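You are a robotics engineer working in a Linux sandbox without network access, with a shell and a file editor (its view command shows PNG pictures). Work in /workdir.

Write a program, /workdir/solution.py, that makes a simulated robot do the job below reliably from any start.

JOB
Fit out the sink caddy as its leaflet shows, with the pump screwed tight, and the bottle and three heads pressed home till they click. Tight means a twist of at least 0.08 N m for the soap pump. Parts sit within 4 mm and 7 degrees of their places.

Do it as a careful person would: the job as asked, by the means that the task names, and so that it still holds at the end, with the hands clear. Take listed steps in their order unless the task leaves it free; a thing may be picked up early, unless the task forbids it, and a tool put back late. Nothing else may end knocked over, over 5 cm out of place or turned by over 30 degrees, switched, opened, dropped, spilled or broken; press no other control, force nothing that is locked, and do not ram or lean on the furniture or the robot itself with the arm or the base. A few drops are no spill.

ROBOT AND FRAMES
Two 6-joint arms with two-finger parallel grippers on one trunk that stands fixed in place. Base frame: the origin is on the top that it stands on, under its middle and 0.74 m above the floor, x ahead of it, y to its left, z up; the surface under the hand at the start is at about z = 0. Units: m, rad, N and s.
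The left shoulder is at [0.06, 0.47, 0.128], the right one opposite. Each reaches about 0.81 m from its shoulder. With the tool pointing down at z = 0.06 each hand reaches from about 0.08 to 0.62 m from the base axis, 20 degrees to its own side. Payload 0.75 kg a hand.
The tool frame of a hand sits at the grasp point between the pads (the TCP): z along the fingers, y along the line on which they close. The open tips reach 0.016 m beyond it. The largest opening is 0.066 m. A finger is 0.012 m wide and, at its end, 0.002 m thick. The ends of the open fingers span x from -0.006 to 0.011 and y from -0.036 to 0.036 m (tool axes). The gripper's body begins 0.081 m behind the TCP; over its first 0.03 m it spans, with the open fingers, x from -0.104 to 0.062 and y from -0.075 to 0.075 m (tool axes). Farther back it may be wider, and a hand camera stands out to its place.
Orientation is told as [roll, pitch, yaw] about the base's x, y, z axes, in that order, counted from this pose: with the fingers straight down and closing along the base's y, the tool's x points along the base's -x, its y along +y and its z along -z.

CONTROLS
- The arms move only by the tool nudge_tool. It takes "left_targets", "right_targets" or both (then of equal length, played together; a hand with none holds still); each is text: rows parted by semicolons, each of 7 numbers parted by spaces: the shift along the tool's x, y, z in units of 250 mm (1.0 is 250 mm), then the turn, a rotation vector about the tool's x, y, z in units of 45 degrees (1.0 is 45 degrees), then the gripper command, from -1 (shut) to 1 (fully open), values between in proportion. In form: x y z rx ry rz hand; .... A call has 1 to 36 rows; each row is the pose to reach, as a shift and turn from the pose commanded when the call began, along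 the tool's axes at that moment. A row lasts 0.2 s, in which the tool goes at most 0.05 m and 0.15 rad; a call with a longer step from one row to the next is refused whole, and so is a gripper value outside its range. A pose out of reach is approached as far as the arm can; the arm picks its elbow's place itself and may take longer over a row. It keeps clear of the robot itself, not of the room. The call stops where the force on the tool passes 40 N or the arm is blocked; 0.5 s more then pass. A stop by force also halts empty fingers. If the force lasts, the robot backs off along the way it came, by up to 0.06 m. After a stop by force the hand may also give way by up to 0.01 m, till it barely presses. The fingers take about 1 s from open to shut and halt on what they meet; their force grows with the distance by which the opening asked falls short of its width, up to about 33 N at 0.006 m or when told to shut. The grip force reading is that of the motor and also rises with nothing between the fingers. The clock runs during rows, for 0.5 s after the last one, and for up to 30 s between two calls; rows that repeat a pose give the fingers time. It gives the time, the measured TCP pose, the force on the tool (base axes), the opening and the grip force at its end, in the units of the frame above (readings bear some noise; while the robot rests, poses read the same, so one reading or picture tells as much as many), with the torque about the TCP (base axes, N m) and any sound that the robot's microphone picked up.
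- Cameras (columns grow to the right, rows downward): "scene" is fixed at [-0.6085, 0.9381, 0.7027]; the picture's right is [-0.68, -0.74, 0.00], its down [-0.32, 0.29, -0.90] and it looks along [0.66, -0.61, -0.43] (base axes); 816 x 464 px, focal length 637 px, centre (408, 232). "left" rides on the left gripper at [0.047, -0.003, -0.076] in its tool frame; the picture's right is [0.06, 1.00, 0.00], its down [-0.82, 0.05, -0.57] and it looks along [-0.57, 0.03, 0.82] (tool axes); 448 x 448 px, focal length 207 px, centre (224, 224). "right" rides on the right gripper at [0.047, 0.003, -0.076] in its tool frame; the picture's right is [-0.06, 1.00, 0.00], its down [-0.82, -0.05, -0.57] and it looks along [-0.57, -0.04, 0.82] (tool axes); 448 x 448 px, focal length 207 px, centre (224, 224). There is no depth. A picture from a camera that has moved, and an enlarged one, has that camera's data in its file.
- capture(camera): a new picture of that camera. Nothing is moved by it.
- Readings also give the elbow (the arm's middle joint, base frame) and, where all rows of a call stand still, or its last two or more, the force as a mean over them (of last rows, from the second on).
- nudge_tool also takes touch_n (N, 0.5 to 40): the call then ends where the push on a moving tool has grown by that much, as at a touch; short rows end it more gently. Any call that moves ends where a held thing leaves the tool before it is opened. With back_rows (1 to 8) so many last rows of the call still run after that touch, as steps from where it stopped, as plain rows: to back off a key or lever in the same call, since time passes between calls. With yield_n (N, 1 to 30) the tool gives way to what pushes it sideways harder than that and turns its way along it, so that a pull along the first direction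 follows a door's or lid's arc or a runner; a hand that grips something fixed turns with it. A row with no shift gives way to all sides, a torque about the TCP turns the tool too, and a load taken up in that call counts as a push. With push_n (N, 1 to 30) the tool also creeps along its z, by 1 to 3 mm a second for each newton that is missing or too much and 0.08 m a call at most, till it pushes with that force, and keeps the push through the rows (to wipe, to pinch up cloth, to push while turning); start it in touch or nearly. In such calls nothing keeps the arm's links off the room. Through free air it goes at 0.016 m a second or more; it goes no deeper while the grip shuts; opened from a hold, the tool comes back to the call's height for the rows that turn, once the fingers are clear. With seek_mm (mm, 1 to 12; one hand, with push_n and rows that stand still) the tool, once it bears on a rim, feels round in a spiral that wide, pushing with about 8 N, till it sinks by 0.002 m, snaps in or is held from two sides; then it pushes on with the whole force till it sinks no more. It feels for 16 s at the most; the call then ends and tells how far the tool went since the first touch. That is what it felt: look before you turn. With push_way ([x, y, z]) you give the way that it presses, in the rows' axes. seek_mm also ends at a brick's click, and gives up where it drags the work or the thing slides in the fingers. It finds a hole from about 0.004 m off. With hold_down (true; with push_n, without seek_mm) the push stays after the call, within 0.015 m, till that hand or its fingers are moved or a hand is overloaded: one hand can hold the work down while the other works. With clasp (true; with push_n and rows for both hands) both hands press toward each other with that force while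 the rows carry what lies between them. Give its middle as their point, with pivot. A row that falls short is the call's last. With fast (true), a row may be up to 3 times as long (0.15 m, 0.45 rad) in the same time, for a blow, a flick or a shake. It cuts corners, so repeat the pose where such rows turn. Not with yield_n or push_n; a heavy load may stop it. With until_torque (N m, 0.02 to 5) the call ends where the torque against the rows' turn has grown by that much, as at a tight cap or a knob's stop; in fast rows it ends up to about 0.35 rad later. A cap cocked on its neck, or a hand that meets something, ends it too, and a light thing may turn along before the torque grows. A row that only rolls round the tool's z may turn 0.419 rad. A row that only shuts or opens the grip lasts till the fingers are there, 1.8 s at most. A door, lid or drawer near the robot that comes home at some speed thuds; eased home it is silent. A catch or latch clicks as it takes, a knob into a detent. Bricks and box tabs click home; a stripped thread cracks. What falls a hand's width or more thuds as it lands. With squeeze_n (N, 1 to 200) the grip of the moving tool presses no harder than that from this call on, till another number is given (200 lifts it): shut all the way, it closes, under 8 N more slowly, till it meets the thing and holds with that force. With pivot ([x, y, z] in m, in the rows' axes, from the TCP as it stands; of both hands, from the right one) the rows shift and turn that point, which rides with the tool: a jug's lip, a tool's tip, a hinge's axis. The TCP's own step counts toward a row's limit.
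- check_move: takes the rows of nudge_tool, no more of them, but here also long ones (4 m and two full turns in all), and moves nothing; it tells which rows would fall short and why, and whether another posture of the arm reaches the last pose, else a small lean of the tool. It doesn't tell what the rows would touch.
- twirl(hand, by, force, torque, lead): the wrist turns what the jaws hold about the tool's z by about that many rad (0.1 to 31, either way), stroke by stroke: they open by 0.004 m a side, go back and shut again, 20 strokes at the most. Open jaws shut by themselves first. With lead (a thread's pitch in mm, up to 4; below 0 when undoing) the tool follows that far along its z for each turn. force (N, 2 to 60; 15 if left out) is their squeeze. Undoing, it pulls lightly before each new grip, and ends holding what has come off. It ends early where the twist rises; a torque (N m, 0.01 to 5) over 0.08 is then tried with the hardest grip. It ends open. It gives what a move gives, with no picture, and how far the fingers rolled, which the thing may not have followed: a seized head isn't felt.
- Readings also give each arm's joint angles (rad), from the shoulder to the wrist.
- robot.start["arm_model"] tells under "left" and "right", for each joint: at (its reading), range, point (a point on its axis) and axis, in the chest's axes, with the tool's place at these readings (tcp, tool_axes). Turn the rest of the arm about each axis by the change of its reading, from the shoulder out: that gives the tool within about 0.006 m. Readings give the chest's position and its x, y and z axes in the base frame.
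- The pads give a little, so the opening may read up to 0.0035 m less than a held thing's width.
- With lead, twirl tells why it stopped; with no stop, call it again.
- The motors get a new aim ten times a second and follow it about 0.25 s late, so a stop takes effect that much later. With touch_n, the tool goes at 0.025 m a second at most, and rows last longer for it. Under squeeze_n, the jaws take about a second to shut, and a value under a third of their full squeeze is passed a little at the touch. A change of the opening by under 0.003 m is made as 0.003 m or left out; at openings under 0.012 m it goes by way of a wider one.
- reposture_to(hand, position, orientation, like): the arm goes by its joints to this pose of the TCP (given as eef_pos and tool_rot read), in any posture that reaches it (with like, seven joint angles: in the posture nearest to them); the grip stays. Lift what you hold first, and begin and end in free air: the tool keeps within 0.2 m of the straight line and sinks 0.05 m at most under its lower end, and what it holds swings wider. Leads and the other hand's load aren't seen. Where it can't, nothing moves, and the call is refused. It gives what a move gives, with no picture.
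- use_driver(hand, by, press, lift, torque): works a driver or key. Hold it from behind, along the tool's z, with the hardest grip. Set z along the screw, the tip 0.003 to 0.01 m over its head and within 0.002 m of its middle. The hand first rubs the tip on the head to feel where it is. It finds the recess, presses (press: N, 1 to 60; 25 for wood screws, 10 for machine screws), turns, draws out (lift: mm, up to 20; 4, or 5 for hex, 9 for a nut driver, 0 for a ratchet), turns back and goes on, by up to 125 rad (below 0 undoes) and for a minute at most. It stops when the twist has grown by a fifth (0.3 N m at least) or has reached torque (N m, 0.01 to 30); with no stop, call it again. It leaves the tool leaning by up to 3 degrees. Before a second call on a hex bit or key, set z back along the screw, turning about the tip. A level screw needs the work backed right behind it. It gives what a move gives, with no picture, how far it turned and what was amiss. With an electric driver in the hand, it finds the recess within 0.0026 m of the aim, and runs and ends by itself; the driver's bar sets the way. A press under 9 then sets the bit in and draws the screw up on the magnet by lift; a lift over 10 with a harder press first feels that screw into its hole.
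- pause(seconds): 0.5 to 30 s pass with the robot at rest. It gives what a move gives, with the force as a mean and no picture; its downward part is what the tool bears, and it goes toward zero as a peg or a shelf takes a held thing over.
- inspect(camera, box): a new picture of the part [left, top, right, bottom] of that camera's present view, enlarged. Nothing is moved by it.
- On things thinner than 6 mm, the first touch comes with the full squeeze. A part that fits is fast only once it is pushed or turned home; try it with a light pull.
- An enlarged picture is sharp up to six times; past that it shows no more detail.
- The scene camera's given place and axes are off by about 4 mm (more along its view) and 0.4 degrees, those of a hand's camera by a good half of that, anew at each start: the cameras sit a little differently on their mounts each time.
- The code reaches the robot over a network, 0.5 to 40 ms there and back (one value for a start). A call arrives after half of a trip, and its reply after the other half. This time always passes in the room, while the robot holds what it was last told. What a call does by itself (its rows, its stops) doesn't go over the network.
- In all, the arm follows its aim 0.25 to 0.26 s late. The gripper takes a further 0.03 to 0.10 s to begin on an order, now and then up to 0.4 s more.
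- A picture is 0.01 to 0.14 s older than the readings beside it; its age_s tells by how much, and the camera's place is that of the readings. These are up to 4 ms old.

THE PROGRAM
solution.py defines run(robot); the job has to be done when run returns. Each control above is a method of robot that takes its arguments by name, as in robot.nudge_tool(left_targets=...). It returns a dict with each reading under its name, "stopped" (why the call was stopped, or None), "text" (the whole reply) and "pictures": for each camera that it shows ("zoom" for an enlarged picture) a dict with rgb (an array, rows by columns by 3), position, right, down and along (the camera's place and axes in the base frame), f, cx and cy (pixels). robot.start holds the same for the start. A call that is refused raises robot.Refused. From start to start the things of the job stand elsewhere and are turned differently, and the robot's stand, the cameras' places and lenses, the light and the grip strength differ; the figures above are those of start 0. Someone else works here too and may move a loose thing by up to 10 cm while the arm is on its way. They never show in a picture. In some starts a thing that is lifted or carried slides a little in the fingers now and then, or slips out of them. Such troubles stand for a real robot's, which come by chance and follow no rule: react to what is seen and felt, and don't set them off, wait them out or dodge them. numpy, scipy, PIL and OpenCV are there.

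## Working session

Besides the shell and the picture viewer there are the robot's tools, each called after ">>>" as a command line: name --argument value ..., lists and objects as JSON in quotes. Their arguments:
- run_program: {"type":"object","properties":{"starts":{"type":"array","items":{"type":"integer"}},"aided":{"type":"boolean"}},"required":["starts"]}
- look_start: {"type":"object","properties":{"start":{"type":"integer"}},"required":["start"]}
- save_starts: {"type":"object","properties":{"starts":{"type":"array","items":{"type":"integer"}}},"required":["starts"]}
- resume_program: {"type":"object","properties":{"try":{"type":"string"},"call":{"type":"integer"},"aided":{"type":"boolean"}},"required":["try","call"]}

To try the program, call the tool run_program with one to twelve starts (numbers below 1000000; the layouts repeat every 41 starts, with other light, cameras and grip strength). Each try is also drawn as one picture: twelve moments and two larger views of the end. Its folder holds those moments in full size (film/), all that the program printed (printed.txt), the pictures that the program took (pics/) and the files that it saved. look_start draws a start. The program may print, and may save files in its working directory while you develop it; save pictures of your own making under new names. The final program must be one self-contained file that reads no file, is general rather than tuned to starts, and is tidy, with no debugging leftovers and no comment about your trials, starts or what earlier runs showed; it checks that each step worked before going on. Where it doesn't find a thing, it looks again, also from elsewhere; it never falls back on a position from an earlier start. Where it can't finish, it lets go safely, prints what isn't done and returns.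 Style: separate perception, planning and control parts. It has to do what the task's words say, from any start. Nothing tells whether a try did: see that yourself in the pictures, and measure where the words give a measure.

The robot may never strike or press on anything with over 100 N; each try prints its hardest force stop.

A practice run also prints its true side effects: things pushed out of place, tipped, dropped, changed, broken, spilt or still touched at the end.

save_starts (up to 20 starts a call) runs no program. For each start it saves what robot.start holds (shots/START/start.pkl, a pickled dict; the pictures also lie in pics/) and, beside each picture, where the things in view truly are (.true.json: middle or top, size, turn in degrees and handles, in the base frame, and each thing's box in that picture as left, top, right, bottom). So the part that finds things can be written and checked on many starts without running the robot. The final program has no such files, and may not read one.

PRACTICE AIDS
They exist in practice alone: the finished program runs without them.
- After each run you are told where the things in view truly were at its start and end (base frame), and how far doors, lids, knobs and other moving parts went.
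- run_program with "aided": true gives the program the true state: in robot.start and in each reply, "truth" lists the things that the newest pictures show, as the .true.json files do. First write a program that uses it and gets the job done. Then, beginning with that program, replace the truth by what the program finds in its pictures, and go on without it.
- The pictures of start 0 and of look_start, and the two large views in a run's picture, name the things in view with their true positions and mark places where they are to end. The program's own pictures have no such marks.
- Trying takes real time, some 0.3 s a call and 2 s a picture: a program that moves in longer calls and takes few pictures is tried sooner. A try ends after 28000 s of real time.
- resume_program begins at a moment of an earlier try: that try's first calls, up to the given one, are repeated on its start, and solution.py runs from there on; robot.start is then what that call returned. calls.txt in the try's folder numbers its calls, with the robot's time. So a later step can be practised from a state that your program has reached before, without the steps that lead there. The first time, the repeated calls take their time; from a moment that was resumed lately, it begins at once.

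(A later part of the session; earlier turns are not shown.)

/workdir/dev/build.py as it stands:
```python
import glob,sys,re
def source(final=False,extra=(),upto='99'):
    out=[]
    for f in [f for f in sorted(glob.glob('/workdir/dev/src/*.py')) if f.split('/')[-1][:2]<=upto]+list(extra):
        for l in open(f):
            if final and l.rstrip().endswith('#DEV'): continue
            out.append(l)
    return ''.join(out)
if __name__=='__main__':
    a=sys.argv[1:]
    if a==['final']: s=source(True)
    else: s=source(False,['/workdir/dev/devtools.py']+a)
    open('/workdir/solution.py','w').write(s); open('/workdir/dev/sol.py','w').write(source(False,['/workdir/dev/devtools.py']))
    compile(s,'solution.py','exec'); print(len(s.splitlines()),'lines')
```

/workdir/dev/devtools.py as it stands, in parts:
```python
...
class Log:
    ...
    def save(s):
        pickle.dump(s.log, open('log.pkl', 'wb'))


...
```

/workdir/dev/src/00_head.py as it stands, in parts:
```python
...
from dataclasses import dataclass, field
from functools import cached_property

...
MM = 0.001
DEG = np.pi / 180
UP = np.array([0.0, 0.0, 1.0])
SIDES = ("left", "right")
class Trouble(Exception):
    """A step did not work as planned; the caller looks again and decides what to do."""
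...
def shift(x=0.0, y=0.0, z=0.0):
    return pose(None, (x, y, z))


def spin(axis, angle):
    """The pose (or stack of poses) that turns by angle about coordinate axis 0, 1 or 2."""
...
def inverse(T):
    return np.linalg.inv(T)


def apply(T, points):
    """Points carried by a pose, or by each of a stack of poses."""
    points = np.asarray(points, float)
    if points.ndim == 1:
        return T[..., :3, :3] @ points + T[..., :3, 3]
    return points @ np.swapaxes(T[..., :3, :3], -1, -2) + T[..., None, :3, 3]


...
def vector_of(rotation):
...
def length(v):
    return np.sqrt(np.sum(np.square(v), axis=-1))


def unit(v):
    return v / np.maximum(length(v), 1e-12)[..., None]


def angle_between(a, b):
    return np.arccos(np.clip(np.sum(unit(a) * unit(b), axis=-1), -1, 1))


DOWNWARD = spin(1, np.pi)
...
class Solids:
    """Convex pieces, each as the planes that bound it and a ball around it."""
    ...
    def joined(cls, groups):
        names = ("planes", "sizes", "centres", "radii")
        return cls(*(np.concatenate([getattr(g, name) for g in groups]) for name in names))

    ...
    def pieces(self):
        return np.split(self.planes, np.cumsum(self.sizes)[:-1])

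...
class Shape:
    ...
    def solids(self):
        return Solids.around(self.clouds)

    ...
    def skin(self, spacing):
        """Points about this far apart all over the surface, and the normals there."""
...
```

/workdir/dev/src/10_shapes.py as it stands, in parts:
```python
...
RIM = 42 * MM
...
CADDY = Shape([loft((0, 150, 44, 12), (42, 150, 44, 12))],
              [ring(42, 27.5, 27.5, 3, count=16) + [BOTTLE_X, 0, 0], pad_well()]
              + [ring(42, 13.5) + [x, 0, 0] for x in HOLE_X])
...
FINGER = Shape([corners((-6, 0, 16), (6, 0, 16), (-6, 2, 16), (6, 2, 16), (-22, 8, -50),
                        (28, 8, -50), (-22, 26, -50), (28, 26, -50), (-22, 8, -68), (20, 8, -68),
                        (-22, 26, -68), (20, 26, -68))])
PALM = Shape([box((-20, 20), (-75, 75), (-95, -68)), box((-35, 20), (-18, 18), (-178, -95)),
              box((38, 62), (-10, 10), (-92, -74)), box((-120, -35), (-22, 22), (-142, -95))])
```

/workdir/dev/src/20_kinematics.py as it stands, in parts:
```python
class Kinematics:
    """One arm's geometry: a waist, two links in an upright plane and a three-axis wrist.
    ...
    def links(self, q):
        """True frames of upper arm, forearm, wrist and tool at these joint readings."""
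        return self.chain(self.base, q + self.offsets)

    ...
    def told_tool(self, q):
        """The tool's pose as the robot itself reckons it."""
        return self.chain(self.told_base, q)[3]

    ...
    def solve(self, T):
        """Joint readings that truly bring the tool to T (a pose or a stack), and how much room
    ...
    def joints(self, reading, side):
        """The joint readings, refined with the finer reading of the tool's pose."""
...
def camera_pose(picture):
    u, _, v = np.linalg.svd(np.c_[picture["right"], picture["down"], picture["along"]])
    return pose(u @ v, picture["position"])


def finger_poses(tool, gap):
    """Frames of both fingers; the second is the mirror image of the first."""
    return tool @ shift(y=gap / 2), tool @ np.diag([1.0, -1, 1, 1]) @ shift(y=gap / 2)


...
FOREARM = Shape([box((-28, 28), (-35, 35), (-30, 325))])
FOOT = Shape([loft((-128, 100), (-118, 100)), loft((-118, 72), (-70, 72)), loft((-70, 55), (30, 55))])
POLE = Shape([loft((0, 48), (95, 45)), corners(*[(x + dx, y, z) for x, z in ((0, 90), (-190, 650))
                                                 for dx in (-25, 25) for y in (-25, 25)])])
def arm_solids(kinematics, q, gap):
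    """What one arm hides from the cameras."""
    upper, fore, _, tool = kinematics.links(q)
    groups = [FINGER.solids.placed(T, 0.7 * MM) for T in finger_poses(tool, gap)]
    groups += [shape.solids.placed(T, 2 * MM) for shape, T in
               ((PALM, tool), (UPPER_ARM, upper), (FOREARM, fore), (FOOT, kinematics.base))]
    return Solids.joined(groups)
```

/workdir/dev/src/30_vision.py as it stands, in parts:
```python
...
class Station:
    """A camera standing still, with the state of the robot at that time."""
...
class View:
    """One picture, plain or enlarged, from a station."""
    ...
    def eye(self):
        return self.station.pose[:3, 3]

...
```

View /workdir/start0/pics/000_scene.png

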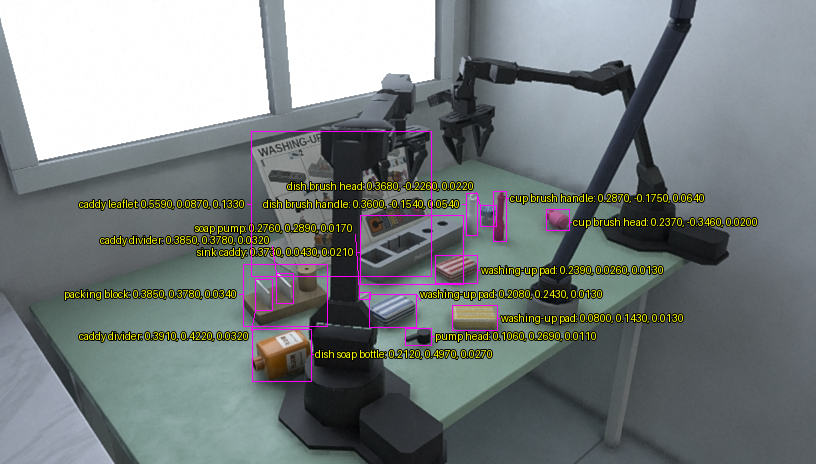

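```bash
cd /workdir; cat dev/base0.py dev/layouts.py dev/mont.py; cat dev/t4.py dev/t6.py; ls runs runs/009_start0/pics runs/010_start0/pics | head -150 | tr '\n' ' '
```

```text
import numpy as np, pickle, time, os
from scipy.spatial.transform import Rotation as Rot
R0=np.diag([-1.,1,-1])
def rpy(r,p,y): return Rot.from_euler('xyz',[r,p,y]).as_matrix()@R0
LOG=[]
class Log:
    def __init__(s,robot): s.robot=robot; s.start=robot.start; s.Refused=robot.Refused; s.n=0; s.keep('start',{},robot.start,0)
    def keep(s,name,kw,r,dt):
        r=dict(r); r['pictures']={c:{k:v for k,v in p.items() if k!='rgb'} for c,p in r.get('pictures',{}).items()}
        LOG.append((s.n,name,kw,r,dt))
    def __getattr__(s,name):
        def f(**kw):
            t=time.time(); r=getattr(s.robot,name)(**kw); s.n+=1; s.keep(name,kw,r,time.time()-t); return r
        return f
    def save(s): pickle.dump(LOG,open('log.pkl','wb'))
class Arm:
    def __init__(s,robot,side):
        s.robot=robot;s.side=side;s.grip=1.0;s.upd(robot.start)
    def upd(s,r):
        s.r=r;s.p=np.array(r[s.side+'_eef_pos']);s.R=rpy(*r[s.side+'_tool_rot'])
    def go(s,p,R=None,step=0.04,grip=None,hold=0,**kw):
        if grip is not None: s.grip=grip
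        R=s.R if R is None else R
        d=s.R.T@(np.array(p)-s.p); w=Rot.from_matrix(s.R.T@R).as_rotvec()
        n=int(max(1,np.ceil(np.linalg.norm(d)/step),np.ceil(np.linalg.norm(w)/0.13)))
        rows=';'.join(' '.join('%.5f'%x for x in [*(d*i/n/0.25),*(w*i/n/(np.pi/4)),s.grip]) for i in list(range(1,n+1))+[n]*hold)
        r=s.robot.nudge_tool(**{s.side+'_targets':rows},**kw); s.upd(r); return r
def proj(p,X):
    d=np.atleast_2d(X)-p['position']; z=d@p['along']
    return np.c_[p['cx']+p['f']*(d@p['right'])/z,p['cy']+p['f']*(d@p['down'])/z]
def zoom(robot,cam,pic,X,rad):
    u,v=proj(pic,np.array(X,float))[0]; h=pic['f']*rad/((np.array(X)-pic['position'])@pic['along'])
    return robot.inspect(camera=cam,box=[int(u-h),int(v-h),int(u+h),int(v+h)])
def rx(a): c,s=np.cos(a),np.sin(a); return np.array([[1,0,0],[0,c,-s],[0,s,c]])
def ry(a): c,s=np.cos(a),np.sin(a); return np.array([[c,0,s],[0,1,0],[-s,0,c]])
def rz(a): c,s=np.cos(a),np.sin(a); return np.array([[c,-s,0],[s,c,0],[0,0,1]])
L1=np.hypot(0.3,0.05955);A1=np.arctan2(0.05955,0.3);L2=0.3;L3=0.1997
LO=np.array([-3.05,-1.815,0.035,-3.05,-1.83,-3.05]);HI=np.array([3.05,1.22,3.1,3.05,2.199,3.05])
def fk(side,q):
    s=-1 if side=='left' else 1
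    Z=rz(s*q[0]); sh=np.array([0.06,-s*0.47,0.1279])
    el=sh+Z@ry(q[1]+A1)@[0,0,L1]; F=Z@ry(q[1]+q[2]); w=el+F[:,2]*L2
    R=F@rz(s*q[3])@ry(q[4])@rz(s*q[5])
    return w+L3*R[:,2],R
def ik(side,p,R):
    s=-1 if side=='left' else 1
    w=np.array(p)-L3*R[:,2]-[0.06,-s*0.47,0.1279]; psi=np.arctan2(w[1],w[0]); r=np.hypot(w[0],w[1]); d=np.linalg.norm(w)
    if d>L1+L2-0.004: return None
    b=np.arccos((d*d-L1*L1-L2*L2)/(2*L1*L2)); a=np.arctan2(r,w[2])-np.arctan2(L2*np.sin(b),L1+L2*np.cos(b))
    M=(rz(psi)@ry(a+b)).T@R
    q=np.array([s*psi,a-A1,b+A1,s*np.arctan2(M[1,2],M[0,2]),np.arccos(M[2,2]),s*np.arctan2(M[2,1],-M[2,0])])
    return q if np.all(q>LO)&np.all(q<HI) else None
CAM=np.array([0.047,0,-0.076])
def viewpose(T,dist,az,tilt,yaw):
    """camera looks along tool z at T, from azimuth az, tilt from vertical"""
    R=Rot.from_rotvec(tilt*np.array([-np.sin(az),np.cos(az),0])).as_matrix()@rpy(0,0,yaw)
    return np.array(T)-R[:,2]*dist-R@CAM,R
def zoom(robot,cam,pic,X,rad):
    u,v=proj(pic,np.array(X,float))[0]; h=pic['f']*rad/((np.array(X)-pic['position'])@pic['along']); H,W=pic['rgb'].shape[:2]
    return robot.inspect(camera=cam,box=[int(max(0,u-h)),int(max(0,v-h)),int(min(W,u+h)),int(min(H,v+h))])
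def getq(a): return np.delete(a.r[a.side+'_joint angles'],2)
def jmove(a,qt,hold=0,**kw):
    q0=getq(a); S=np.linspace(0,1,201); P=[fk(a.side,q0+(qt-q0)*s) for s in S]
    keep=[0]
    for i in range(1,201):
        if i==200 or np.linalg.norm(P[i+1][0]-P[keep[-1]][0])>0.045 or Rot.from_matrix(P[keep[-1]][1].T@P[i+1][1]).magnitude()>0.14: keep.append(i)
    keep=keep[1:]+[200]*hold; p,R=P[0]
    while keep:
        ch,keep=keep[:36],keep[36:]
        rows=';'.join(' '.join('%.5f'%x for x in [*(R.T@(P[i][0]-p)/0.25),*(Rot.from_matrix(R.T@P[i][1]).as_rotvec()/(np.pi/4)),a.grip]) for i in ch)
        r=a.robot.nudge_tool(**{a.side+'_targets':rows},**kw); a.upd(r); p,R=P[ch[-1]]
    return r
def pathok(side,q0,q1,xmax,zmin=0.15):
    for s in np.linspace(0,1,12):
        p,R=fk(side,q0+(q1-q0)*s)
        X=np.array([[0,0,0.016],[-0.12,0,-0.11],[0.06,0,-0.08],[0,0.075,-0.08],[0,-0.075,-0.08]])@R.T+p
        if X[:,2].min()<zmin or (X[:,0]-xmax-0.55*np.minimum(X[:,2],0.3)).max()>-0.02 or X[:,0].min()<0.08: return False
    return True
import json,glob,pickle,numpy as np,cv2,os
def things(s):
    out=[]
    for c in ['scene','left','right']:
        for t in json.load(open(f'shots/{s}/pics/000_{c}.true.json'))['things']:
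            if not any(o['name']==t['name'] and np.allclose(o['centre'],t['centre']) for o in out): out.append(t)
    return out
if __name__=='__main__':
    S=sorted(int(x) for x in os.listdir('shots'))
    for s in [0,1,2,3,41,42,82]:
        print('---',s)
        for t in things(s): print('  ',t['name'],t['centre'],t['size'],t['yaw'],t['tilt'],t['foot_top_z'])
    from collections import defaultdict
    D=defaultdict(list)
    for s in S:
        for t in things(s): D[t['name']].append((s,t))
    for n,L in D.items():
        c=np.array([t['centre'] for s,t in L])
        print(n,len(L),c.min(0),c.max(0),set((tuple(t['size']),t['tilt'],tuple(t['foot_top_z'])) for s,t in L))
import sys,cv2,numpy as np
def mont(files,out,cols=3,rot=False,size=None,label=True):
    ims=[cv2.imread(f) if isinstance(f,str) else f for f in files]
    if rot: ims=[cv2.rotate(i,cv2.ROTATE_180) for i in ims]
    if size: ims=[cv2.resize(i,(size,int(size*i.shape[0]/i.shape[1])),interpolation=cv2.INTER_AREA if size<i.shape[1] else cv2.INTER_CUBIC) for i in ims]
    H=max(i.shape[0] for i in ims);W=max(i.shape[1] for i in ims)
    rows=(len(ims)+cols-1)//cols
    o=np.zeros((rows*H,cols*W,3),np.uint8)
    for k,i in enumerate(ims):
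        i=i.copy()
        if label and isinstance(files[k],str): cv2.putText(i,files[k].split('/')[-1][:-4],(3,14),0,0.5,(0,0,255),1)
        o[k//cols*H:k//cols*H+i.shape[0],k%cols*W:k%cols*W+i.shape[1]]=i
    cv2.imwrite(out,o)
if __name__=='__main__':
    import argparse
    a=argparse.ArgumentParser();a.add_argument('files',nargs='+');a.add_argument('-o',default='/workdir/dev/m.png');a.add_argument('-c',type=int,default=3);a.add_argument('-r',action='store_true');a.add_argument('-s',type=int)
    a=a.parse_args(); mont(a.files,a.o,a.c,a.r,a.s)
import sys; sys.path.insert(0,'dev')
from geo0 import *
from layouts import things
import pickle
def caddy():
    parts=[rrect(0,0,.15,.044,.012,.042),rrect(-.113,0,.0275,.0275,.003,.042,(10,10,1)),rrect(-.022,0,.05,.03,.003,.042,(20,12,1)),circ(.062,0,.0135,.042),circ(.118,0,.0135,.042)]
    X=np.vstack([p[0] for p in parts]);T=np.vstack([p[1] for p in parts])
    k=~((np.minimum(abs(X[:,0]+.0395),abs(X[:,0]+.0045))<.004)&(abs(X[:,1])<.031)); return X[k],T[k]
def stations(run):
    log=pickle.load(open(run+'/log.pkl','rb')); F=sorted(glob.glob(run+'/pics/*.png'))[3:]; st=[]; k=0; last=None; prev=None
    for n,name,kw,r,dt in log:
        if name in('nudge_tool','start'): prev=last; last=r
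        if name=='capture': st.append(dict(side=kw['camera'],r=last,prev=prev,files=[]))
        if name in('capture','inspect'):
            if kw['camera']!='scene': st[-1]['files'].append(F[k])
            k+=1
    return st
if __name__=='__main__':
  for run in sys.argv[1:]:
    s=int(run.split('start')[1]); t=[t for t in things(s%41) if t['name']=='sink caddy'][0]
    Rc=Rot.from_euler('z',t['yaw'],degrees=True).as_matrix();pc=np.array(t['centre'])*[1,1,0]; X,T=caddy(); X=X@Rc.T+pc;T=T@Rc.T
    st=stations(run)
    for S in st:
        cs=[Cam(f) for f in S['files']]; sc,d=coarse(cs[0],X[::2],T[::2]); d,r,M=fit(cs[:1],X,T,d); d,r,M=fit(cs,X,T,d,(3,2))
        S.update(d=d,p=cs[0].p+d[:3],R=Rot.from_rotvec(d[3:]).as_matrix()@cs[0].R,p0=cs[0].p,R0=cs[0].R,res=np.median(abs(r)),sc=sc)
    print(run,len(st),np.round([S['res'] for S in st],2))
    pickle.dump(st,open(f'dev/st{s}.pkl','wb'))
import sys; sys.path.insert(0,'dev')
from base0 import *
np.set_printoptions(suppress=True,linewidth=200,precision=2)
def frames(side,q):
    s=-1 if side=='left' else 1
    Z=rz(s*q[0]); sh=np.array([0.06,-s*0.47,0.1279])
    el=sh+Z@ry(q[1]+A1)@[0,0,L1]; F=Z@ry(q[1]+q[2]); w=el+F[:,2]*L2
    G=F@rz(s*q[3]); R=G@ry(q[4])@rz(s*q[5])
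    return np.array([sh,sh,el,el,w,w]),np.array([s*Z[:,2],Z[:,1],Z[:,1],s*F[:,2],G[:,1],s*R[:,2]]),w+L3*R[:,2],R
def cross(a): return np.array([[0,-a[2],a[1]],[a[2],0,-a[0]],[-a[1],a[0],0]])
def feats(S):
    h=S['side'];q=np.delete(S['r'][h+'_joint angles'],2);qp=np.delete(S['prev'][h+'_joint angles'],2)
    P,A,p,R=frames(h,q); c=S['p0']
    J=np.r_[np.cross(A,c-P).T,A.T]
    ms=[(0.8,P[1]+.7*(P[2]-P[1]),1),(0.35,P[2]+.3*(P[4]-P[2]),2),(0.4,P[2]+.8*(P[4]-P[2]),3),(0.9,P[4]+R@[-0.012,0,0.08],5)]
    tau=np.array([sum(A[j]@np.cross(x-P[j],[0,0,-9.81*m]) for m,x,k in ms if k>=j) for j in range(6)])
    F={'off':J,'mount':np.block([[R,0*R],[0*R,R]]),'base':np.block([[np.eye(3),-cross(c-P[0])],[0*R,np.eye(3)]]),'grav':(J*tau)[:,1:],'play':J*np.sign(q-qp),'gsign':(J*np.tanh(tau/0.05))[:,3:],
       'scale':J*q,'sin':J*np.sin(q),'cos':J*np.cos(q),'len':np.r_[np.c_[P[2]-P[1],P[4]-P[2]],np.zeros((3,2))]}
    for j in range(1,5): F['ax%d'%j]=np.c_[tuple(np.r_[np.cross(e,c-P[j]),e] for e in (np.cross(A[j],A[j+1]) if j!=1 else np.cross(A[1],A[0]),))]
    y=np.r_[S['p']-S['p0'],Rot.from_matrix(S['R']@S['R0'].T).as_rotvec()]
    return F,y,c,p
if __name__=='__main__':
  for s in(0,4,9):
    st=pickle.load(open(f'dev/st{s}.pkl','rb'))
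    for h in('left','right'):
        D=[feats(S) for S in st if S['side']==h]
        if len(D)<15: continue
        print('---',s,h,len(D))
        W=np.array([1e3]*3+[250]*3)
        for use in(['off'],['off','mount'],['off','mount','base'],['off','mount','base','grav'],['off','mount','base','play'],['off','mount','base','gsign'],['off','mount','base','sin','cos'],['off','mount','base','len'],['off','mount','base','grav','play','gsign']):
            A=np.vstack([np.hstack([F[u] for u in use])*W[:,None] for F,y,c,p in D]); b=np.concatenate([y*W for F,y,c,p in D])
            x=np.linalg.solve(A.T@A+np.eye(A.shape[1])*100,A.T@b); r=(b-A@x).reshape(-1,6)/W
            rt=np.array([r_[:3]+np.cross(r_[3:],S[3]+[0,0,0]-S[2]) for r_,S in zip(r,D)])
            print(use[3:] or use,'cam mm',r[:,:3].std(0)*1e3,'tcp',rt.std(0)*1e3,'deg',np.degrees(r[:,3:].std(0)))
        print(np.round(x*1e3,1))
runs: 002_start1 005_start0 006_start0 007_start2 008_start0 008_start3 008_start4 008_start5 009_start0 010_start0 010_start4 010_start9 011_start0 012_start0 012_start4  runs/009_start0/pics: 000_left.json 000_left.png 000_right.json 000_right.png 000_scene.json 000_scene.png 005_left.json 005_left.png 006_zoom.json 006_zoom.png 007_zoom.json 007_zoom.png 008_zoom.json 008_zoom.png 009_zoom.json 009_zoom.png 012_left.json 012_left.png 013_zoom.json 013_zoom.png 014_zoom.json 014_zoom.png 015_zoom.json 015_zoom.png 016_zoom.json 016_zoom.png 019_left.json 019_left.png 020_zoom.json 020_zoom.png 023_left.json 023_left.png 024_zoom.json 024_zoom.png 026_left.json 026_left.png 027_zoom.json 027_zoom.png 030_left.json 030_left.png 031_zoom.json 031_zoom.png 034_left.json 034_left.png 035_zoom.json 035_zoom.png 037_left.json 037_left.png 038_zoom.json 038_zoom.png 041_left.json 041_left.png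 042_zoom.json 042_zoom.png 045_left.json 045_left.png 046_zoom.json 046_zoom.png 048_left.json 048_left.png 049_zoom.json 049_zoom.png 052_left.json 052_left.png 053_zoom.json 053_zoom.png 056_left.json 056_left.png 057_zoom.json 057_zoom.png 059_left.json 059_left.png 060_zoom.json 060_zoom.png 064_left.json 064_left.png 065_zoom.json 065_zoom.png 067_left.json 067_left.png 068_zoom.json 068_zoom.png 071_left.json 071_left.png 072_zoom.json 072_zoom.png 076_right.json 076_right.png 077_zoom.json 077_zoom.png 079_right.json 079_right.png 080_zoom.json 080_zoom.png 082_right.json 082_right.png 083_zoom.json 083_zoom.png 087_right.json 087_right.png 088_zoom.json 088_zoom.png 090_right.json 090_right.png 091_zoom.json 091_zoom.png 093_right.json 093_right.png 094_zoom.json 094_zoom.png 098_left.json 098_left.png 099_zoom.json 099_zoom.png 101_left.json 101_left.png 102_zoom.json 102_zoom.png 106_left.json 106_left.png 107_zoom.json 107_zoom.png 109_left.json 109_left.png 110_zoom.json 110_zoom.png 113_left.json 113_left.png 114_zoom.json 114_zoom.png 117_left.json 117_left.png 
```

```bash
cd /workdir; python3 dev/mont.py shots/0/pics/000_left.png shots/0/pics/000_right.png shots/7/pics/000_left.png -c 3 -r; cat dev/geo0.py | head -60
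```

```text
import json,cv2,numpy as np,glob
from scipy.spatial.transform import Rotation as Rot
from scipy.optimize import least_squares
from scipy.ndimage import map_coordinates
class Cam:
    def __init__(s,f):
        j=json.load(open(f[:-4]+'.json')); s.img=cv2.imread(f); s.p=np.array(j['position']); M=np.array([j['right'],j['down'],j['along']]).T
        s.R=Rot.from_matrix(M).as_matrix(); s.f=j['f']; s.c=np.array([j['cx'],j['cy']])-0.5; s.name=f
    def proj(s,X,d=None):
        p,R=s.p,s.R
        if d is not None: p=p+d[:3]; R=Rot.from_rotvec(d[3:]).as_matrix()@R
        Y=(X-p)@R; return s.c+s.f*Y[:,:2]/Y[:,2:]
    def back(s,uv,z,d=None):
        p,R=s.p,s.R
        if d is not None: p=p+d[:3]; R=Rot.from_rotvec(d[3:]).as_matrix()@R
        r=np.c_[(np.atleast_2d(uv)-s.c)/s.f,np.ones(len(np.atleast_2d(uv)))]@R.T; return p+r*((z-p[2])/r[:,2])[:,None]
def rrect(cx,cy,hx,hy,r,z,n=(30,12,4)):
    P=[];T=[]
    for k,(a,b,m) in enumerate([(hx,hy,n[1]),(hy,hx,n[0]),(hx,hy,n[1]),(hy,hx,n[0])]):
        t=((np.arange(m)+.5)/m*2-1)*(b-r); an=(np.arange(n[2])+.5)/n[2]*np.pi/2
        p=np.r_[np.c_[np.full(m,a),t],np.c_[a-r+r*np.cos(an),b-r+r*np.sin(an)]]; tt=np.r_[np.c_[np.zeros(m),np.ones(m)],np.c_[-np.sin(an),np.cos(an)]]
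        c,s=np.cos(k*np.pi/2),np.sin(k*np.pi/2);M=np.array([[c,s],[-s,c]]);P.append(p@M);T.append(tt@M)
    P=np.vstack(P)+[cx,cy];T=np.vstack(T)
    return np.c_[P,np.full(len(P),z)],np.c_[T,np.zeros(len(T))]
def circ(cx,cy,r,z,n=24):
    a=np.arange(n)*2*np.pi/n; return np.c_[cx+r*np.cos(a),cy+r*np.sin(a),np.full(n,z)],np.c_[-np.sin(a),np.cos(a),np.zeros(n)]
def search(img,uv,n,L,sig=0.7):
    g=cv2.GaussianBlur(img.astype('f4'),(0,0),sig); k=np.arange(-L-1,L+1.01,0.5); t=np.c_[-n[:,1],n[:,0]]
    pr=0
    for o in(-1,0,1):
        xy=(uv+o*t)[:,None]+k[None,:,None]*n[:,None]; pr=pr+cv2.remap(g,xy[...,0].astype('f4'),xy[...,1].astype('f4'),cv2.INTER_CUBIC,borderMode=cv2.BORDER_REPLICATE)/3
    d=np.linalg.norm(pr[:,2:]-pr[:,:-2],axis=2); kk=k[1:-1]
    i=np.argmax((d*np.exp(-.5*(kk/L)**2))[:,1:-1],1)+1; r=np.arange(len(uv)); a,b,c=d[r,i-1],d[r,i],d[r,i+1]
    off=kk[i]+0.5*np.clip(0.5*(a-c)/np.minimum(a-2*b+c,-1e-6),-1,1)
    H,W=img.shape[:2]; ok=(b>=a)&(b>=c)&(b>5)&(uv[:,0]>3)&(uv[:,1]>3)&(uv[:,0]<W-4)&(uv[:,1]<H-4)
    return off,ok,b
def coarse(c,X,T,rng=30):
    g=cv2.GaussianBlur(c.img.astype('f4'),(0,0),1.5); gx=cv2.Sobel(g,-1,1,0)/8; gy=cv2.Sobel(g,-1,0,1)/8
    k=np.argmax(gx**2+gy**2,2)[...,None]; gx=np.take_along_axis(gx,k,2)[...,0]; gy=np.take_along_axis(gy,k,2)[...,0]; m=np.hypot(gx,gy)+1e-6; w=m/(m+3)
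    C=w*(gx*gx-gy*gy)/m**2; S=w*2*gx*gy/m**2; best=(-1,None); H,W=C.shape
    v=X.mean(0)-c.p; v/=np.linalg.norm(v); e1=np.cross(v,c.R[:,0]); e1/=np.linalg.norm(e1); e2=np.cross(v,e1)
    for roll in np.arange(-.08,.081,.02):
      for a in np.arange(-.13,.131,.01):
        ds=np.array([np.r_[0,0,0,v*roll+e1*a+e2*b] for b in np.arange(-.13,.131,.01)])
        Rm=Rot.from_rotvec(ds[:,3:]).as_matrix()@c.R; Y=(X-c.p)@Rm; uv=c.c+c.f*Y[...,:2]/Y[...,2:]; Y=(X+1e-3*T-c.p)@Rm; t=c.c+c.f*Y[...,:2]/Y[...,2:]-uv
        an=2*np.arctan2(t[...,1],t[...,0]); i=np.clip(uv[...,1].round().astype(int),0,H-1); j=np.clip(uv[...,0].round().astype(int),0,W-1)
        sc=(-(C[i,j]*np.cos(an)+S[i,j]*np.sin(an))).mean(1); k=np.argmax(sc)
        if sc[k]>best[0]: best=(sc[k],ds[k])
    return best
def meas(c,X,T,d,L):
    uv=c.proj(X,d); t=c.proj(X+1e-4*T,d)-uv; n=np.c_[-t[:,1],t[:,0]]/np.linalg.norm(t,axis=1)[:,None]
    off,ok,b=search(c.img,uv,n,L); return ok,uv+off[:,None]*n,n
def fit(cs,X,T,d,Ls=(6,4,3,2)):
    for L in Ls:
        M=[meas(c,X,T,d,L*max(1,c.f/400)) for c in cs]
        f=lambda d:np.concatenate([((c.proj(X[ok],d)-m[ok])*n[ok]).sum(1) for c,(ok,m,n) in zip(cs,M)]+[d/[.05,.05,.05,.3,.3,.3]])
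        r=least_squares(f,d,loss='cauchy',f_scale=L/6,x_scale=0.01); d=r.x
    return d,r.fun[:-6],M
```

View /workdir/dev/m.png

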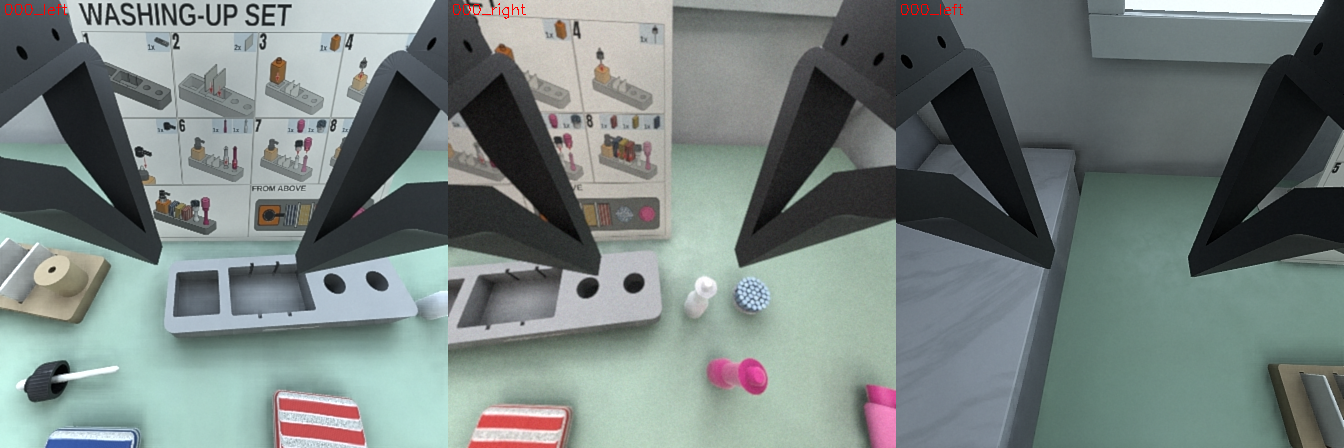

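```bash
cd /workdir; python3 - <<'E'
import pickle,numpy as np
L=pickle.load(open('runs/010_start0/log.pkl','rb'))
for n,name,kw,r,dt in L[:7]:
    print(n,name,{k:(v if len(str(v))<60 else '...') for k,v in kw.items()},list(r.keys()) if name in('capture','inspect') else '', round(dt,2))
print(L[2][3]['text'][:1500]); print([ (k,v) for k,v in list(L[3][3]['pictures'].values())[0].items()] if L[3][3]['pictures'] else '')
for s in range(0,46,3):
    r=pickle.load(open(f'shots/{s}/start.pkl','rb'))
    print(s,r['left_eef_pos'],r['left_tool_rot'],r['right_eef_pos'],r['right_tool_rot'],r['chest position'],[round(p['f']) for p in r['pictures'].values()], np.round(r['pictures']['scene']['position'],2))
E
cat dev/t7.py | head -50
```

```text
0 start {}  0
1 nudge_tool {'left_targets': '...'}  0.52
2 nudge_tool {'left_targets': '...'}  1.33
3 nudge_tool {'right_targets': '...'}  0.54
4 nudge_tool {'right_targets': '...'}  1.27
5 inspect {'camera': 'scene', 'box': [363, 197, 449, 283]} ['stopped', 'text', '5.40 times; it has an f, cx and cy of its own', 'truth', 'pictures'] 0.65
6 nudge_tool {'left_targets': '...'}  1.57
t: 3.5
left_eef_pos: [0.3054, 0.4987, 0.2989]
left_tool_rot: [-0.016, 0.01, 0.002]
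left_wrist_force: [2.3, 0.6, 1.3]
left_wrist_torque: [0.04, 0.08, 0.05]
left_finger_gap: 0.066
left_finger_force: 0.1
left_joint angles: [-0.126, -0.335, 0.0, 1.679, 0.014, 1.812, -0.122]
left_elbow: [0.018, 0.4651, 0.431]
right_eef_pos: [0.3364, -0.1041, 0.2238]
right_tool_rot: [-0.012, 0.009, 0.005]
right_wrist_force: [-1.7, -1.5, 0.1]
right_wrist_torque: [0.07, 0.0, 0.02]
right_finger_gap: 0.066
right_finger_force: 0.1
right_joint angles: [0.925, 0.37, 0.0, 1.077, 0.0, 1.712, 0.918]
right_elbow: [0.159, -0.3388, 0.386]
left joints allow a turn about the tool's z of: [2.793, -3.142]
chest position: [0.0002, -0.0002, 0.1279]
chest axes: [[1.0, 0.0, 0.0], [0.0, 1.0, 0.0], [0.0, 0.0, 1.0]]

0 [0.3297, 0.1246, 0.2235] [0.012, 0.009, -0.005] [0.3366, -0.1039, 0.2234] [-0.011, 0.007, 0.005] [0.0002, -0.0002, 0.1279] [637, 207, 207] [-0.61  0.94  0.7 ]
3 [0.3497, 0.2281, 0.2256] [0.01, 0.01, -0.003] [0.3373, -0.1029, 0.2245] [-0.012, 0.009, 0.004] [0.0001, 0.0001, 0.1278] [637, 207, 207] [-0.    0.95  0.47]
6 [0.3667, 0.4508, 0.287] [0.003, 0.014, 0.0] [0.2886, -0.0161, 0.2226] [-0.014, 0.007, 0.002] [0.0002, -0.0001, 0.128] [605, 207, 207] [0.11 1.01 0.35]
9 [0.2919, 0.1996, 0.283] [0.011, 0.009, -0.001] [0.3327, -0.1167, 0.2237] [-0.012, 0.009, 0.005] [-0.0001, 0.0001, 0.1279] [637, 207, 207] [-0.31  0.73  0.49]
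12 [0.3197, 0.1486, 0.2244] [0.014, 0.01, -0.003] [0.3338, -0.1143, 0.2245] [-0.012, 0.011, 0.003] [0.0001, 0.0002, 0.1279] [637, 207, 207] [ 0.   -0.13  1.07]
15 [0.3274, 0.1296, 0.2247] [0.012, 0.011, -0.006] [0.3139, -0.1599, 0.2249] [-0.01, 0.012, 0.004] [-0.0001, -0.0001, 0.1281] [603, 207, 207] [0.12 0.91 0.35]
18 [0.3472, 0.0627, 0.223] [0.014, 0.009, -0.003] [0.2977, -0.1893, 0.2814] [-0.009, 0.01, 0.005] [0.0001, -0.0001, 0.1277] [637, 207, 207] [-0.36  0.64  0.54]
21 [0.3177, 0.1536, 0.2258] [0.011, 0.007, -0.005] [0.3266, -0.1321, 0.2243] [-0.012, 0.013, 0.006] [0.0001, -0.0003, 0.1278] [637, 207, 207] [-0.04  0.91  0.51]
24 [0.3328, 0.117, 0.2614] [0.013, 0.01, -0.005] [0.3036, -0.1793, 0.2599] [-0.007, 0.008, 0.005] [-0.0, -0.0, 0.128] [637, 207, 207] [-0.34 -0.64  0.46]
27 [0.3961, 0.4692, 0.2424] [0.002, 0.014, 0.0] [0.3052, -0.3597, 0.2484] [-0.005, 0.011, 0.001] [-0.0001, 0.0001, 0.1281] [637, 207, 207] [-0.34  0.63  0.54]
30 [0.3224, 0.1426, 0.2241] [0.012, 0.009, -0.005] [0.3288, -0.1266, 0.2236] [-0.012, 0.011, 0.005] [-0.0001, 0.0001, 0.1279] [637, 207, 207] [-0.35 -0.52  0.45]
33 [0.3301, 0.1242, 0.2236] [0.014, 0.009, -0.005] [0.3161, -0.1573, 0.2701] [-0.011, 0.009, 0.005] [-0.0001, 0.0001, 0.1281] [637, 207, 207] [-0.12 -0.21  1.41]
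36 [0.3506, 0.0406, 0.2238] [0.014, 0.009, -0.005] [0.3341, -0.2512, 0.2687] [-0.009, 0.011, 0.002] [0.0001, 0.0001, 0.128] [527, 207, 207] [-0.01  0.07  1.06]
39 [0.3037, 0.1813, 0.2826] [0.012, 0.009, -0.004] [0.3383, -0.1008, 0.2244] [-0.012, 0.009, 0.004] [-0.0002, 0.0, 0.1281] [575, 207, 207] [-0.36  0.64  0.48]
42 [0.3511, 0.0341, 0.2231] [0.014, 0.009, -0.005] [0.4111, -0.2932, 0.2246] [-0.009, 0.012, 0.002] [0.0001, 0.0, 0.1281] [637, 207, 207] [-0.48  0.64  0.49]
45 [0.3327, 0.2525, 0.2256] [0.01, 0.012, -0.004] [0.288, -0.0191, 0.2237] [-0.016, 0.009, 0.004] [-0.0001, -0.0, 0.128] [451, 207, 207] [ 0.06 -0.21  1.01]
import pickle,numpy as np,sys,cv2
np.set_printoptions(suppress=True,linewidth=220,precision=1)
ims=[]
for run in sys.argv[1:]:
  o=pickle.load(open(run+'/fr.pkl','rb'))
  for h in('left','right'):
    for tag in('runup','wait','dither','slow'):
        E=np.array([(q-c)*1e3 for hh,t,c,q,f in o if hh==h and t==tag])
        if len(E)==16: print(h,tag,E[:8].mean(0),E[:8].std(0),'|',E[8:].mean(0),E[8:].std(0))
        else: print(h,tag,E.mean(0),E.std(0))
    C=np.array([c for hh,t,c,q,f in o if hh==h and t=='ramp']);Q=np.array([q for hh,t,c,q,f in o if hh==h and t=='ramp'])
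    im=np.full((250,1500,3),255,np.uint8)
    for j in range(6):
        m=C[:,j].mean(); pts=np.c_[125+250*j+(C[:,j]-m)*5000,125-(Q[:,j]-m)*5000].astype(int)
        cv2.polylines(im,[pts],False,(0,0,255)); cv2.line(im,(250*j+25,225),(250*j+225,25),(0,0,0))
    ims.append(im)
cv2.imwrite('dev/m.png',np.vstack(ims))
```

```bash
cd /workdir; cat > dev/src/50_space.py <<'E'


# ======================================================================================
# Planning: free space, paths and viewpoints
# ======================================================================================

OPEN = 66 * MM
PARKED = np.array([0.0, -0.35, 1.6, 0.0, 1.85, 0.0])
JOINT_COST = np.array([1.2, 1.2, 1.0, 0.6, 0.6, 0.5])
HAND_BALLS = np.array([[0, 0, -5, 42], [0, 0, -45, 62], [0, 50, -82, 38], [0, -50, -82, 38],
                       [40, 0, -83, 30], [-60, 0, -118, 42], [-98, 0, -118, 40], [-8, 0, -120, 45],
                       [-8, 0, -165, 45], [0, 0, -200, 45]]) * MM


@lru_cache(None)
def skin_of(shape, spacing):
    return shape.skin(spacing)[0]


@lru_cache(None)
def hand_points(gap, spacing):
    finger = skin_of(FINGER, spacing)
    return np.vstack([apply(T, finger) for T in finger_poses(np.eye(4), gap)])


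def arm_balls(arm, q):
    """Centres and radii of balls around the upper arm (4), the forearm (4) and the hand."""
    upper, fore, _, tool = arm.links(q)
    along = np.outer([0.0, 0.09, 0.18, 0.27], UP)
    centres = np.concatenate([apply(upper, along), apply(fore, along), apply(tool, HAND_BALLS[:, :3])], -2)
    return centres, np.r_[[0.07] * 4, [0.055] * 4, HAND_BALLS[:, 3]]


def ball_gaps(first, second):
    (a, a_radii), (b, b_radii) = first, second
    return length(a[..., :, None, :] - b[..., None, :, :]) - a_radii[:, None] - b_radii


class Terrain:
    """A height map of the table with everything on it."""
    CELL, CORNER, SIZE = 2 * MM, np.array([-0.4, -0.9]), np.array([650, 900])

    def __init__(self, placed=(), unexplored=False):
        x, y = np.meshgrid(*(self.CORNER[i] + self.CELL * np.arange(self.SIZE[i]) for i in (0, 1)),
                           indexing="ij", sparse=True)
        self.heights = np.where((x > 0.78) | (np.abs(y) > 0.76), 0.9, 0.0).astype(np.float32)
        if unexplored:
            self.heights = np.maximum(self.heights, np.clip(2 * (x - 0.33), 0.14, 0.28)).astype(np.float32)
        for shape, T in placed:
            for cloud, planes in zip(shape.clouds, shape.solids.placed(T, MM).pieces()):
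                self.draw(apply(T, cloud), planes)
        self.grown = {}

    def cells(self, points):
        return np.clip(((points[..., :2] - self.CORNER) / self.CELL + 0.5).astype(int), 0, self.SIZE - 1)

    def draw(self, cloud, planes):
        low, high = self.cells(cloud.min(0) - 2 * MM), self.cells(cloud.max(0) + 2 * MM) + 1
        x, y = (self.CORNER[i] + self.CELL * np.arange(low[i], high[i]) for i in (0, 1))
        top = np.full((len(x), len(y)), np.inf)
        bottom = -top
        for a, b, c, d in planes:
            level = -(a * x[:, None] + b * y + d) / (c if abs(c) > 1e-6 else 1e-6)
            if c > -1e-6:
                top = np.minimum(top, level)
            else:
                bottom = np.maximum(bottom, level)
        patch = self.heights[low[0]:high[0], low[1]:high[1]]
        patch[...] = np.maximum(patch, np.where(top > bottom, top - MM, 0))

    def height(self, points, margin):
        """The greatest height within margin of each point."""
        size = 2 * int(margin / self.CELL + 0.25) + 1
        if size not in self.grown:
            self.grown[size] = cv2.dilate(self.heights, cv2.getStructuringElement(cv2.MORPH_ELLIPSE, (size, size)))
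        cells = self.cells(points)
        return self.grown[size][cells[..., 0], cells[..., 1]]

    def clears(self, poses, points, margin):
        """For each of the poses, whether the points that it carries keep the margin."""
        free = np.ones(len(poses), bool)
        for some in np.array_split(np.arange(len(poses)), len(poses) * len(points) // 100000 + 1):
            placed = apply(poses[some], points)
            free[some] = np.all(placed[..., 2] > self.height(placed, margin) + margin, axis=-1)
        return free


class Space:
    """The room in which one arm may move, with its fingers this far apart and perhaps a load
    (its shape and its pose in the tool frame). other holds the balls around the other arm."""

    def __init__(self, arm, terrain, other=None, gap=OPEN, load=None):
        self.arm, self.terrain, self.other, self.gap, self.load = arm, terrain, other, round(gap, 3), load

    def allows(self, q, margin, with_load=True):
        spacing = 6 * MM if margin < 6 * MM else 14 * MM
        _, fore, _, tool = self.arm.links(q)
        checks = [(tool, hand_points(self.gap, spacing), margin),
                  (tool, skin_of(PALM, 14 * MM), max(margin, 6 * MM)),
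                  (fore, skin_of(FOREARM, 30 * MM), max(margin, 14 * MM))]
        if self.load and with_load:
            checks.append((tool, apply(self.load[1], skin_of(self.load[0], spacing)), margin))
        centres, radii = arm_balls(self.arm, q)
        free = ball_gaps((centres[:, :4], radii[:4]), (centres[:, 8:], radii[8:])).min((1, 2)) > 0.01
        if self.other is not None:
            free &= ball_gaps((centres, radii), self.other).min((1, 2)) > 0.02
        for poses, points, keep in checks:
            free[free] = self.terrain.clears(poses[free], points, keep)
        return free

    def passable(self, waypoints, margin):
        """Whether the way is free; the margin may be narrower close to its two ends."""
        q = densely(waypoints, 0.025)
        tips = self.arm.tool(q)[:, :3, 3]
        near = np.minimum(*(np.maximum(length(tips - tips[i]), 0.3 * length(q - q[i])) for i in (0, -1))) < 0.04
        return all(self.allows(some, keep).all() for some, keep in (
            (q[~near][::5], margin), (q[~near], margin), (q[near], min(margin, 4 * MM))))

    def path(self, start, goal, margin=16 * MM):
        """Waypoints from start to goal: straight if possible, else lifted, else by a detour."""
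        lifts = [0.0, 0.08, 0.18, 0.32, 0.5]
        ways = [[start, lifted(start, a), lifted(goal, b), goal] for a in lifts for b in lifts]
        chance = np.random.default_rng(0)
        for _ in range(150):
            a, b, share = chance.uniform(0.05, 0.5), chance.uniform(0.05, 0.5), chance.uniform(0, 1, 6)
            middle = start + (goal - start) * share
            middle[1:3] += (PARKED[1:3] - middle[1:3]) * chance.uniform(0.2, 1.1)
            ways.append([start, lifted(start, a), middle, lifted(goal, b), goal])
        for way in sorted(ways, key=lambda way: travel(np.diff(way, axis=0)).sum()):
            if self.passable(way, margin):
                return densely(way, 0.02)
        raise Trouble("there is no free way for the arm")


def lifted(q, by):
    return q - [0, by, 0, 0, 0, 0]


def travel(change):
    return length(change * JOINT_COST)


def densely(waypoints, step):
    waypoints = np.array(waypoints)
    along = np.r_[0, np.cumsum(travel(np.diff(waypoints, axis=0)) + 1e-9)]
    at = np.union1d(np.linspace(0, along[-1], int(along[-1] / step) + 2), along)
    return np.stack([np.interp(at, along, column) for column in waypoints.T], -1)


def viewpoints(space, point, distances, tilts, margin=20 * MM):
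    """Postures that show the point in the part of the hand camera's picture that the fingers
    leave free, with their camera poses. tilts are angles of sight from the vertical."""
    quarter = np.arange(12) * 30 * DEG
    heading, tilt, roll, distance = np.array([
        (h, t, r, d) for t in tilts for h in (quarter if t else [0.0]) for r in quarter for d in distances]).T
    sight = spin(2, heading) @ spin(1, tilt) @ spin(2, roll) @ DOWNWARD
    tools = sight @ spin(1, 8 * DEG)
    tools[:, :3, 3] = point - sight[:, :3, 2] * distance[:, None] - tools[:, :3, :3] @ space.arm.mount[:3, 3]
    q, room = space.arm.solve(tools)
    q, tools = q[room > 0.1], tools[room > 0.1]
    free = space.allows(q, margin)
    return q[free], tools[free] @ space.arm.mount
E
sed -i 's/^from functools import cached_property/from functools import cached_property, lru_cache/' dev/src/00_head.py
cat > dev/src/70_control.py <<'E'


# ======================================================================================
# Control: the two arms, their grippers and the cameras
# ======================================================================================

class Hand:
    """One arm with its gripper: its last readings and what it was last told."""

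    def __init__(self, side, start):
        self.side, self.arm = side, Kinematics(side, start)
        self.opening = 1.0
        self.load = None
        self.aim = None
        self.read(start)

    def read(self, reply):
        self.q = self.arm.joints(reply, self.side)
        self.gap = reply[self.side + "_finger_gap"]
        self.force = np.array(reply.get(self.side + "_mean force", reply[self.side + "_wrist_force"]))

    @property
    def tool(self):
        return self.arm.tool(self.q)


class Rig:
    """The robot's controls in terms of joint paths, true poses and views."""

    def __init__(self, robot):
        self.robot = robot
        self.hands = {side: Hand(side, robot.start) for side in SIDES}
        self.pictures = {name: (p["f"], np.array([p["cx"], p["cy"]]), np.array(p["rgb"].shape[1::-1]))
                         for name, p in robot.start["pictures"].items()}
        self.scene_pose = camera_pose(robot.start["pictures"]["scene"])

    def other(self, hand):
        return self.hands[SIDES[1 - SIDES.index(hand.side)]]

    def call(self, control, **arguments):
        try:
            reply = getattr(self.robot, control)(**arguments)
        except self.robot.Refused as refusal:
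            raise Trouble(f"{control} was refused: {refusal}") from None
        if "left_eef_pos" in reply:
            for hand in self.hands.values():
                hand.read(reply)
        return reply

    def set_aim(self, hand, q):
        """Makes the arm's command known exactly by stating it anew."""
        T = hand.arm.told_tool(q)
        R = (T @ DOWNWARD)[:3, :3]
        angles = [np.arctan2(R[2, 1], R[2, 2]), -np.arcsin(R[2, 0]), np.arctan2(R[1, 0], R[0, 0])]
        self.call("reposture_to", hand=hand.side, position=T[:3, 3].tolist(),
                  orientation=[float(a) for a in angles], like=np.insert(q, 2, 0).tolist())
        hand.aim = q

    def send(self, hand, aims, **options):
        """Plays one row for each of the aims (joint angles); returns the last reply."""
        for first in range(0, len(aims), 36):
            some = aims[first:first + 36]
            steps = inverse(hand.arm.told_tool(hand.aim)) @ hand.arm.told_tool(some)
            rows = "; ".join(" ".join(f"{value:.6f}" for value in (
                *(T[:3, 3] / 0.25), *(vector_of(T[:3, :3]) / (45 * DEG)), hand.opening)) for T in steps)
            reply = self.call("nudge_tool", **{hand.side + "_targets": rows}, **options)
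            hand.aim = hand.q if reply["stopped"] else some[-1]
            if reply["stopped"]:
                break
        return reply

    def follow(self, hand, path, speed=0.22, rest=1, **options):
        """Goes along a dense path of joint angles, easing in and out."""
        aims = np.vstack([hand.aim, path[1:]])
        tools = hand.arm.told_tool(aims)
        turns = length(np.diff(tools[:, :3, :3], axis=0).reshape(-1, 9)) / np.sqrt(2)
        rows = np.r_[0, np.cumsum(np.maximum.reduce([
            length(np.diff(tools[:, :3, 3], axis=0)) / (0.2 * speed), turns / min(0.135, 1.2 * speed),
            np.abs(np.diff(aims, axis=0)).max(1) / 0.2]) + 1e-9)]
        count = int(rows[-1]) + 3
        pace = np.minimum(np.minimum(np.arange(count), np.arange(count)[::-1]) * 0.4 + 0.3, 1.0)
        while pace.sum() < rows[-1]:
            pace = np.insert(pace, count // 2, 1.0)
        at = np.r_[np.cumsum(pace) / pace.sum(), np.ones(rest)] * rows[-1]
        return self.send(hand, np.stack([np.interp(at, rows, column) for column in aims.T], -1), **options)

    def station(self, camera):
        station = Station(camera, {s: h.q for s, h in self.hands.items()}, {s: h.gap for s, h in self.hands.items()})
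        self.locate(station)
        return station

    def locate(self, station):
        """Works out from the present calibration where the station's camera and the robot were."""
        arms = {side: hand.arm for side, hand in self.hands.items()}
        arm = arms.get(station.camera)
        station.pose = arm.tool(station.joints[station.camera]) @ arm.mount if arm else self.scene_pose
        station.robot = Solids.joined([POLE.solids] + [
            arm_solids(arms[side], station.joints[side], station.gaps[side]) for side in SIDES])

    def picture(self, station, box=None):
        if box is None:
            return View(station, self.call("capture", camera=station.camera)["pictures"][station.camera])
        return View(station, self.call("inspect", camera=station.camera, box=[int(b) for b in box])["pictures"]["zoom"])

    def close_up(self, station, points):
        """An enlarged picture that holds the points, as far as the camera sees them."""
        focal, centre, size = self.pictures[station.camera]
        local = apply(inverse(station.pose), points)
        pixels = np.clip(centre + focal * local[:, :2] / np.maximum(local[:, 2:], 0.01), 0, size)
        low, high = pixels.min(0), pixels.max(0)
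        span = size * np.clip(np.max((high - low + 10) / size), 1 / 6, 1)
        corner = np.clip((low + high - span) / 2, 0, size - span)
        return self.picture(station, np.r_[corner, corner + span])
E
cat > dev/x1.py <<'E'


def run(robot):
    robot = Log(robot); cv2.setNumThreads(1)
    rig = Rig(robot); rec = []; st = []
    def keep(S, views): st.append((S.camera, S.joints, S.gaps, [(v.rgb, v.focal, v.centre) for v in views]))
    try:
        terrain = Terrain([(POLE, np.eye(4))] + [(FOOT, h.arm.base) for h in rig.hands.values()], unexplored=True)
        def space(h): o = rig.other(h); return Space(h.arm, terrain, arm_balls(o.arm, o.q))
        def go(h, q):
            p = space(h).path(h.q, q); r = rig.follow(h, p); rec.append((h.side, p[-2], h.aim, h.q, r['stopped']))
            if r['stopped']: print('STOP', r['stopped']); rig.set_aim(h, h.q)
        for h in rig.hands.values():
            rig.set_aim(h, lifted(h.q, 0.03)); rig.follow(h, densely([h.q, lifted(h.q, 0.25)], 0.02))
        for h in rig.hands.values(): go(h, PARKED)
        S = rig.station('scene'); keep(S, [rig.picture(S)])
        caddy = [t for t in robot.start['truth'] if t['name'] == 'sink caddy'][0]
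        C = shift(*caddy['centre'][:2]) @ spin(2, caddy['yaw'] * DEG)
        for h in rig.hands.values():
            sg = 1 if h.side == 'left' else -1
            seen = []
            for x, y in ((0.1, 0.42), (0.31, 0.42), (0.52, 0.42), (0.52, 0.14), (0.31, 0.14), (0.1, 0.14)):
                q, cams = viewpoints(space(h), np.array([x, sg * y, 0.02]), (0.36, 0.42), np.array([0, 12, 24, 34]) * DEG)
                sight = unit(np.array([x, sg * y, 0.02]) - cams[:, :3, 3])
                cost = 0.15 * travel(q - h.q) + angle_between(sight, -UP) + 2 * np.abs(cams[:, 0, 0])
                go(h, q[np.argmin(cost)]); S = rig.station(h.side); seen.append(h.q)
                keep(S, [rig.picture(S), rig.picture(S, (0, 0, 236, 236)), rig.picture(S, (212, 0, 448, 236))])
            q, cams = viewpoints(space(h), apply(C, [0, 0, RIM]), (0.22, 0.32), np.array([0, 20, 38]) * DEG)
            along = np.abs(cams[:, :3, 0] @ C[:3, 0]); print(len(q))
            ch = []
            for k in range(9):
                d = travel(q[:, None] - np.array(seen + ch)).min(1) * (0.6 + 0.4 * along); ch.append(q[np.argmax(d)])
            while ch:
                k = np.argmin(travel(np.array(ch) - h.q)); go(h, ch.pop(k)); S = rig.station(h.side)
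                keep(S, [rig.picture(S), rig.close_up(S, apply(C, CADDY.points * [1.15, 1.4, 1]))])
            go(h, PARKED)
    finally:
        robot.save(); pickle.dump((st, rec, {k: v for k, v in robot.start.items()}), open('st.pkl', 'wb'))
E
python3 dev/build.py dev/x1.py
```

```text
1006 lines
```

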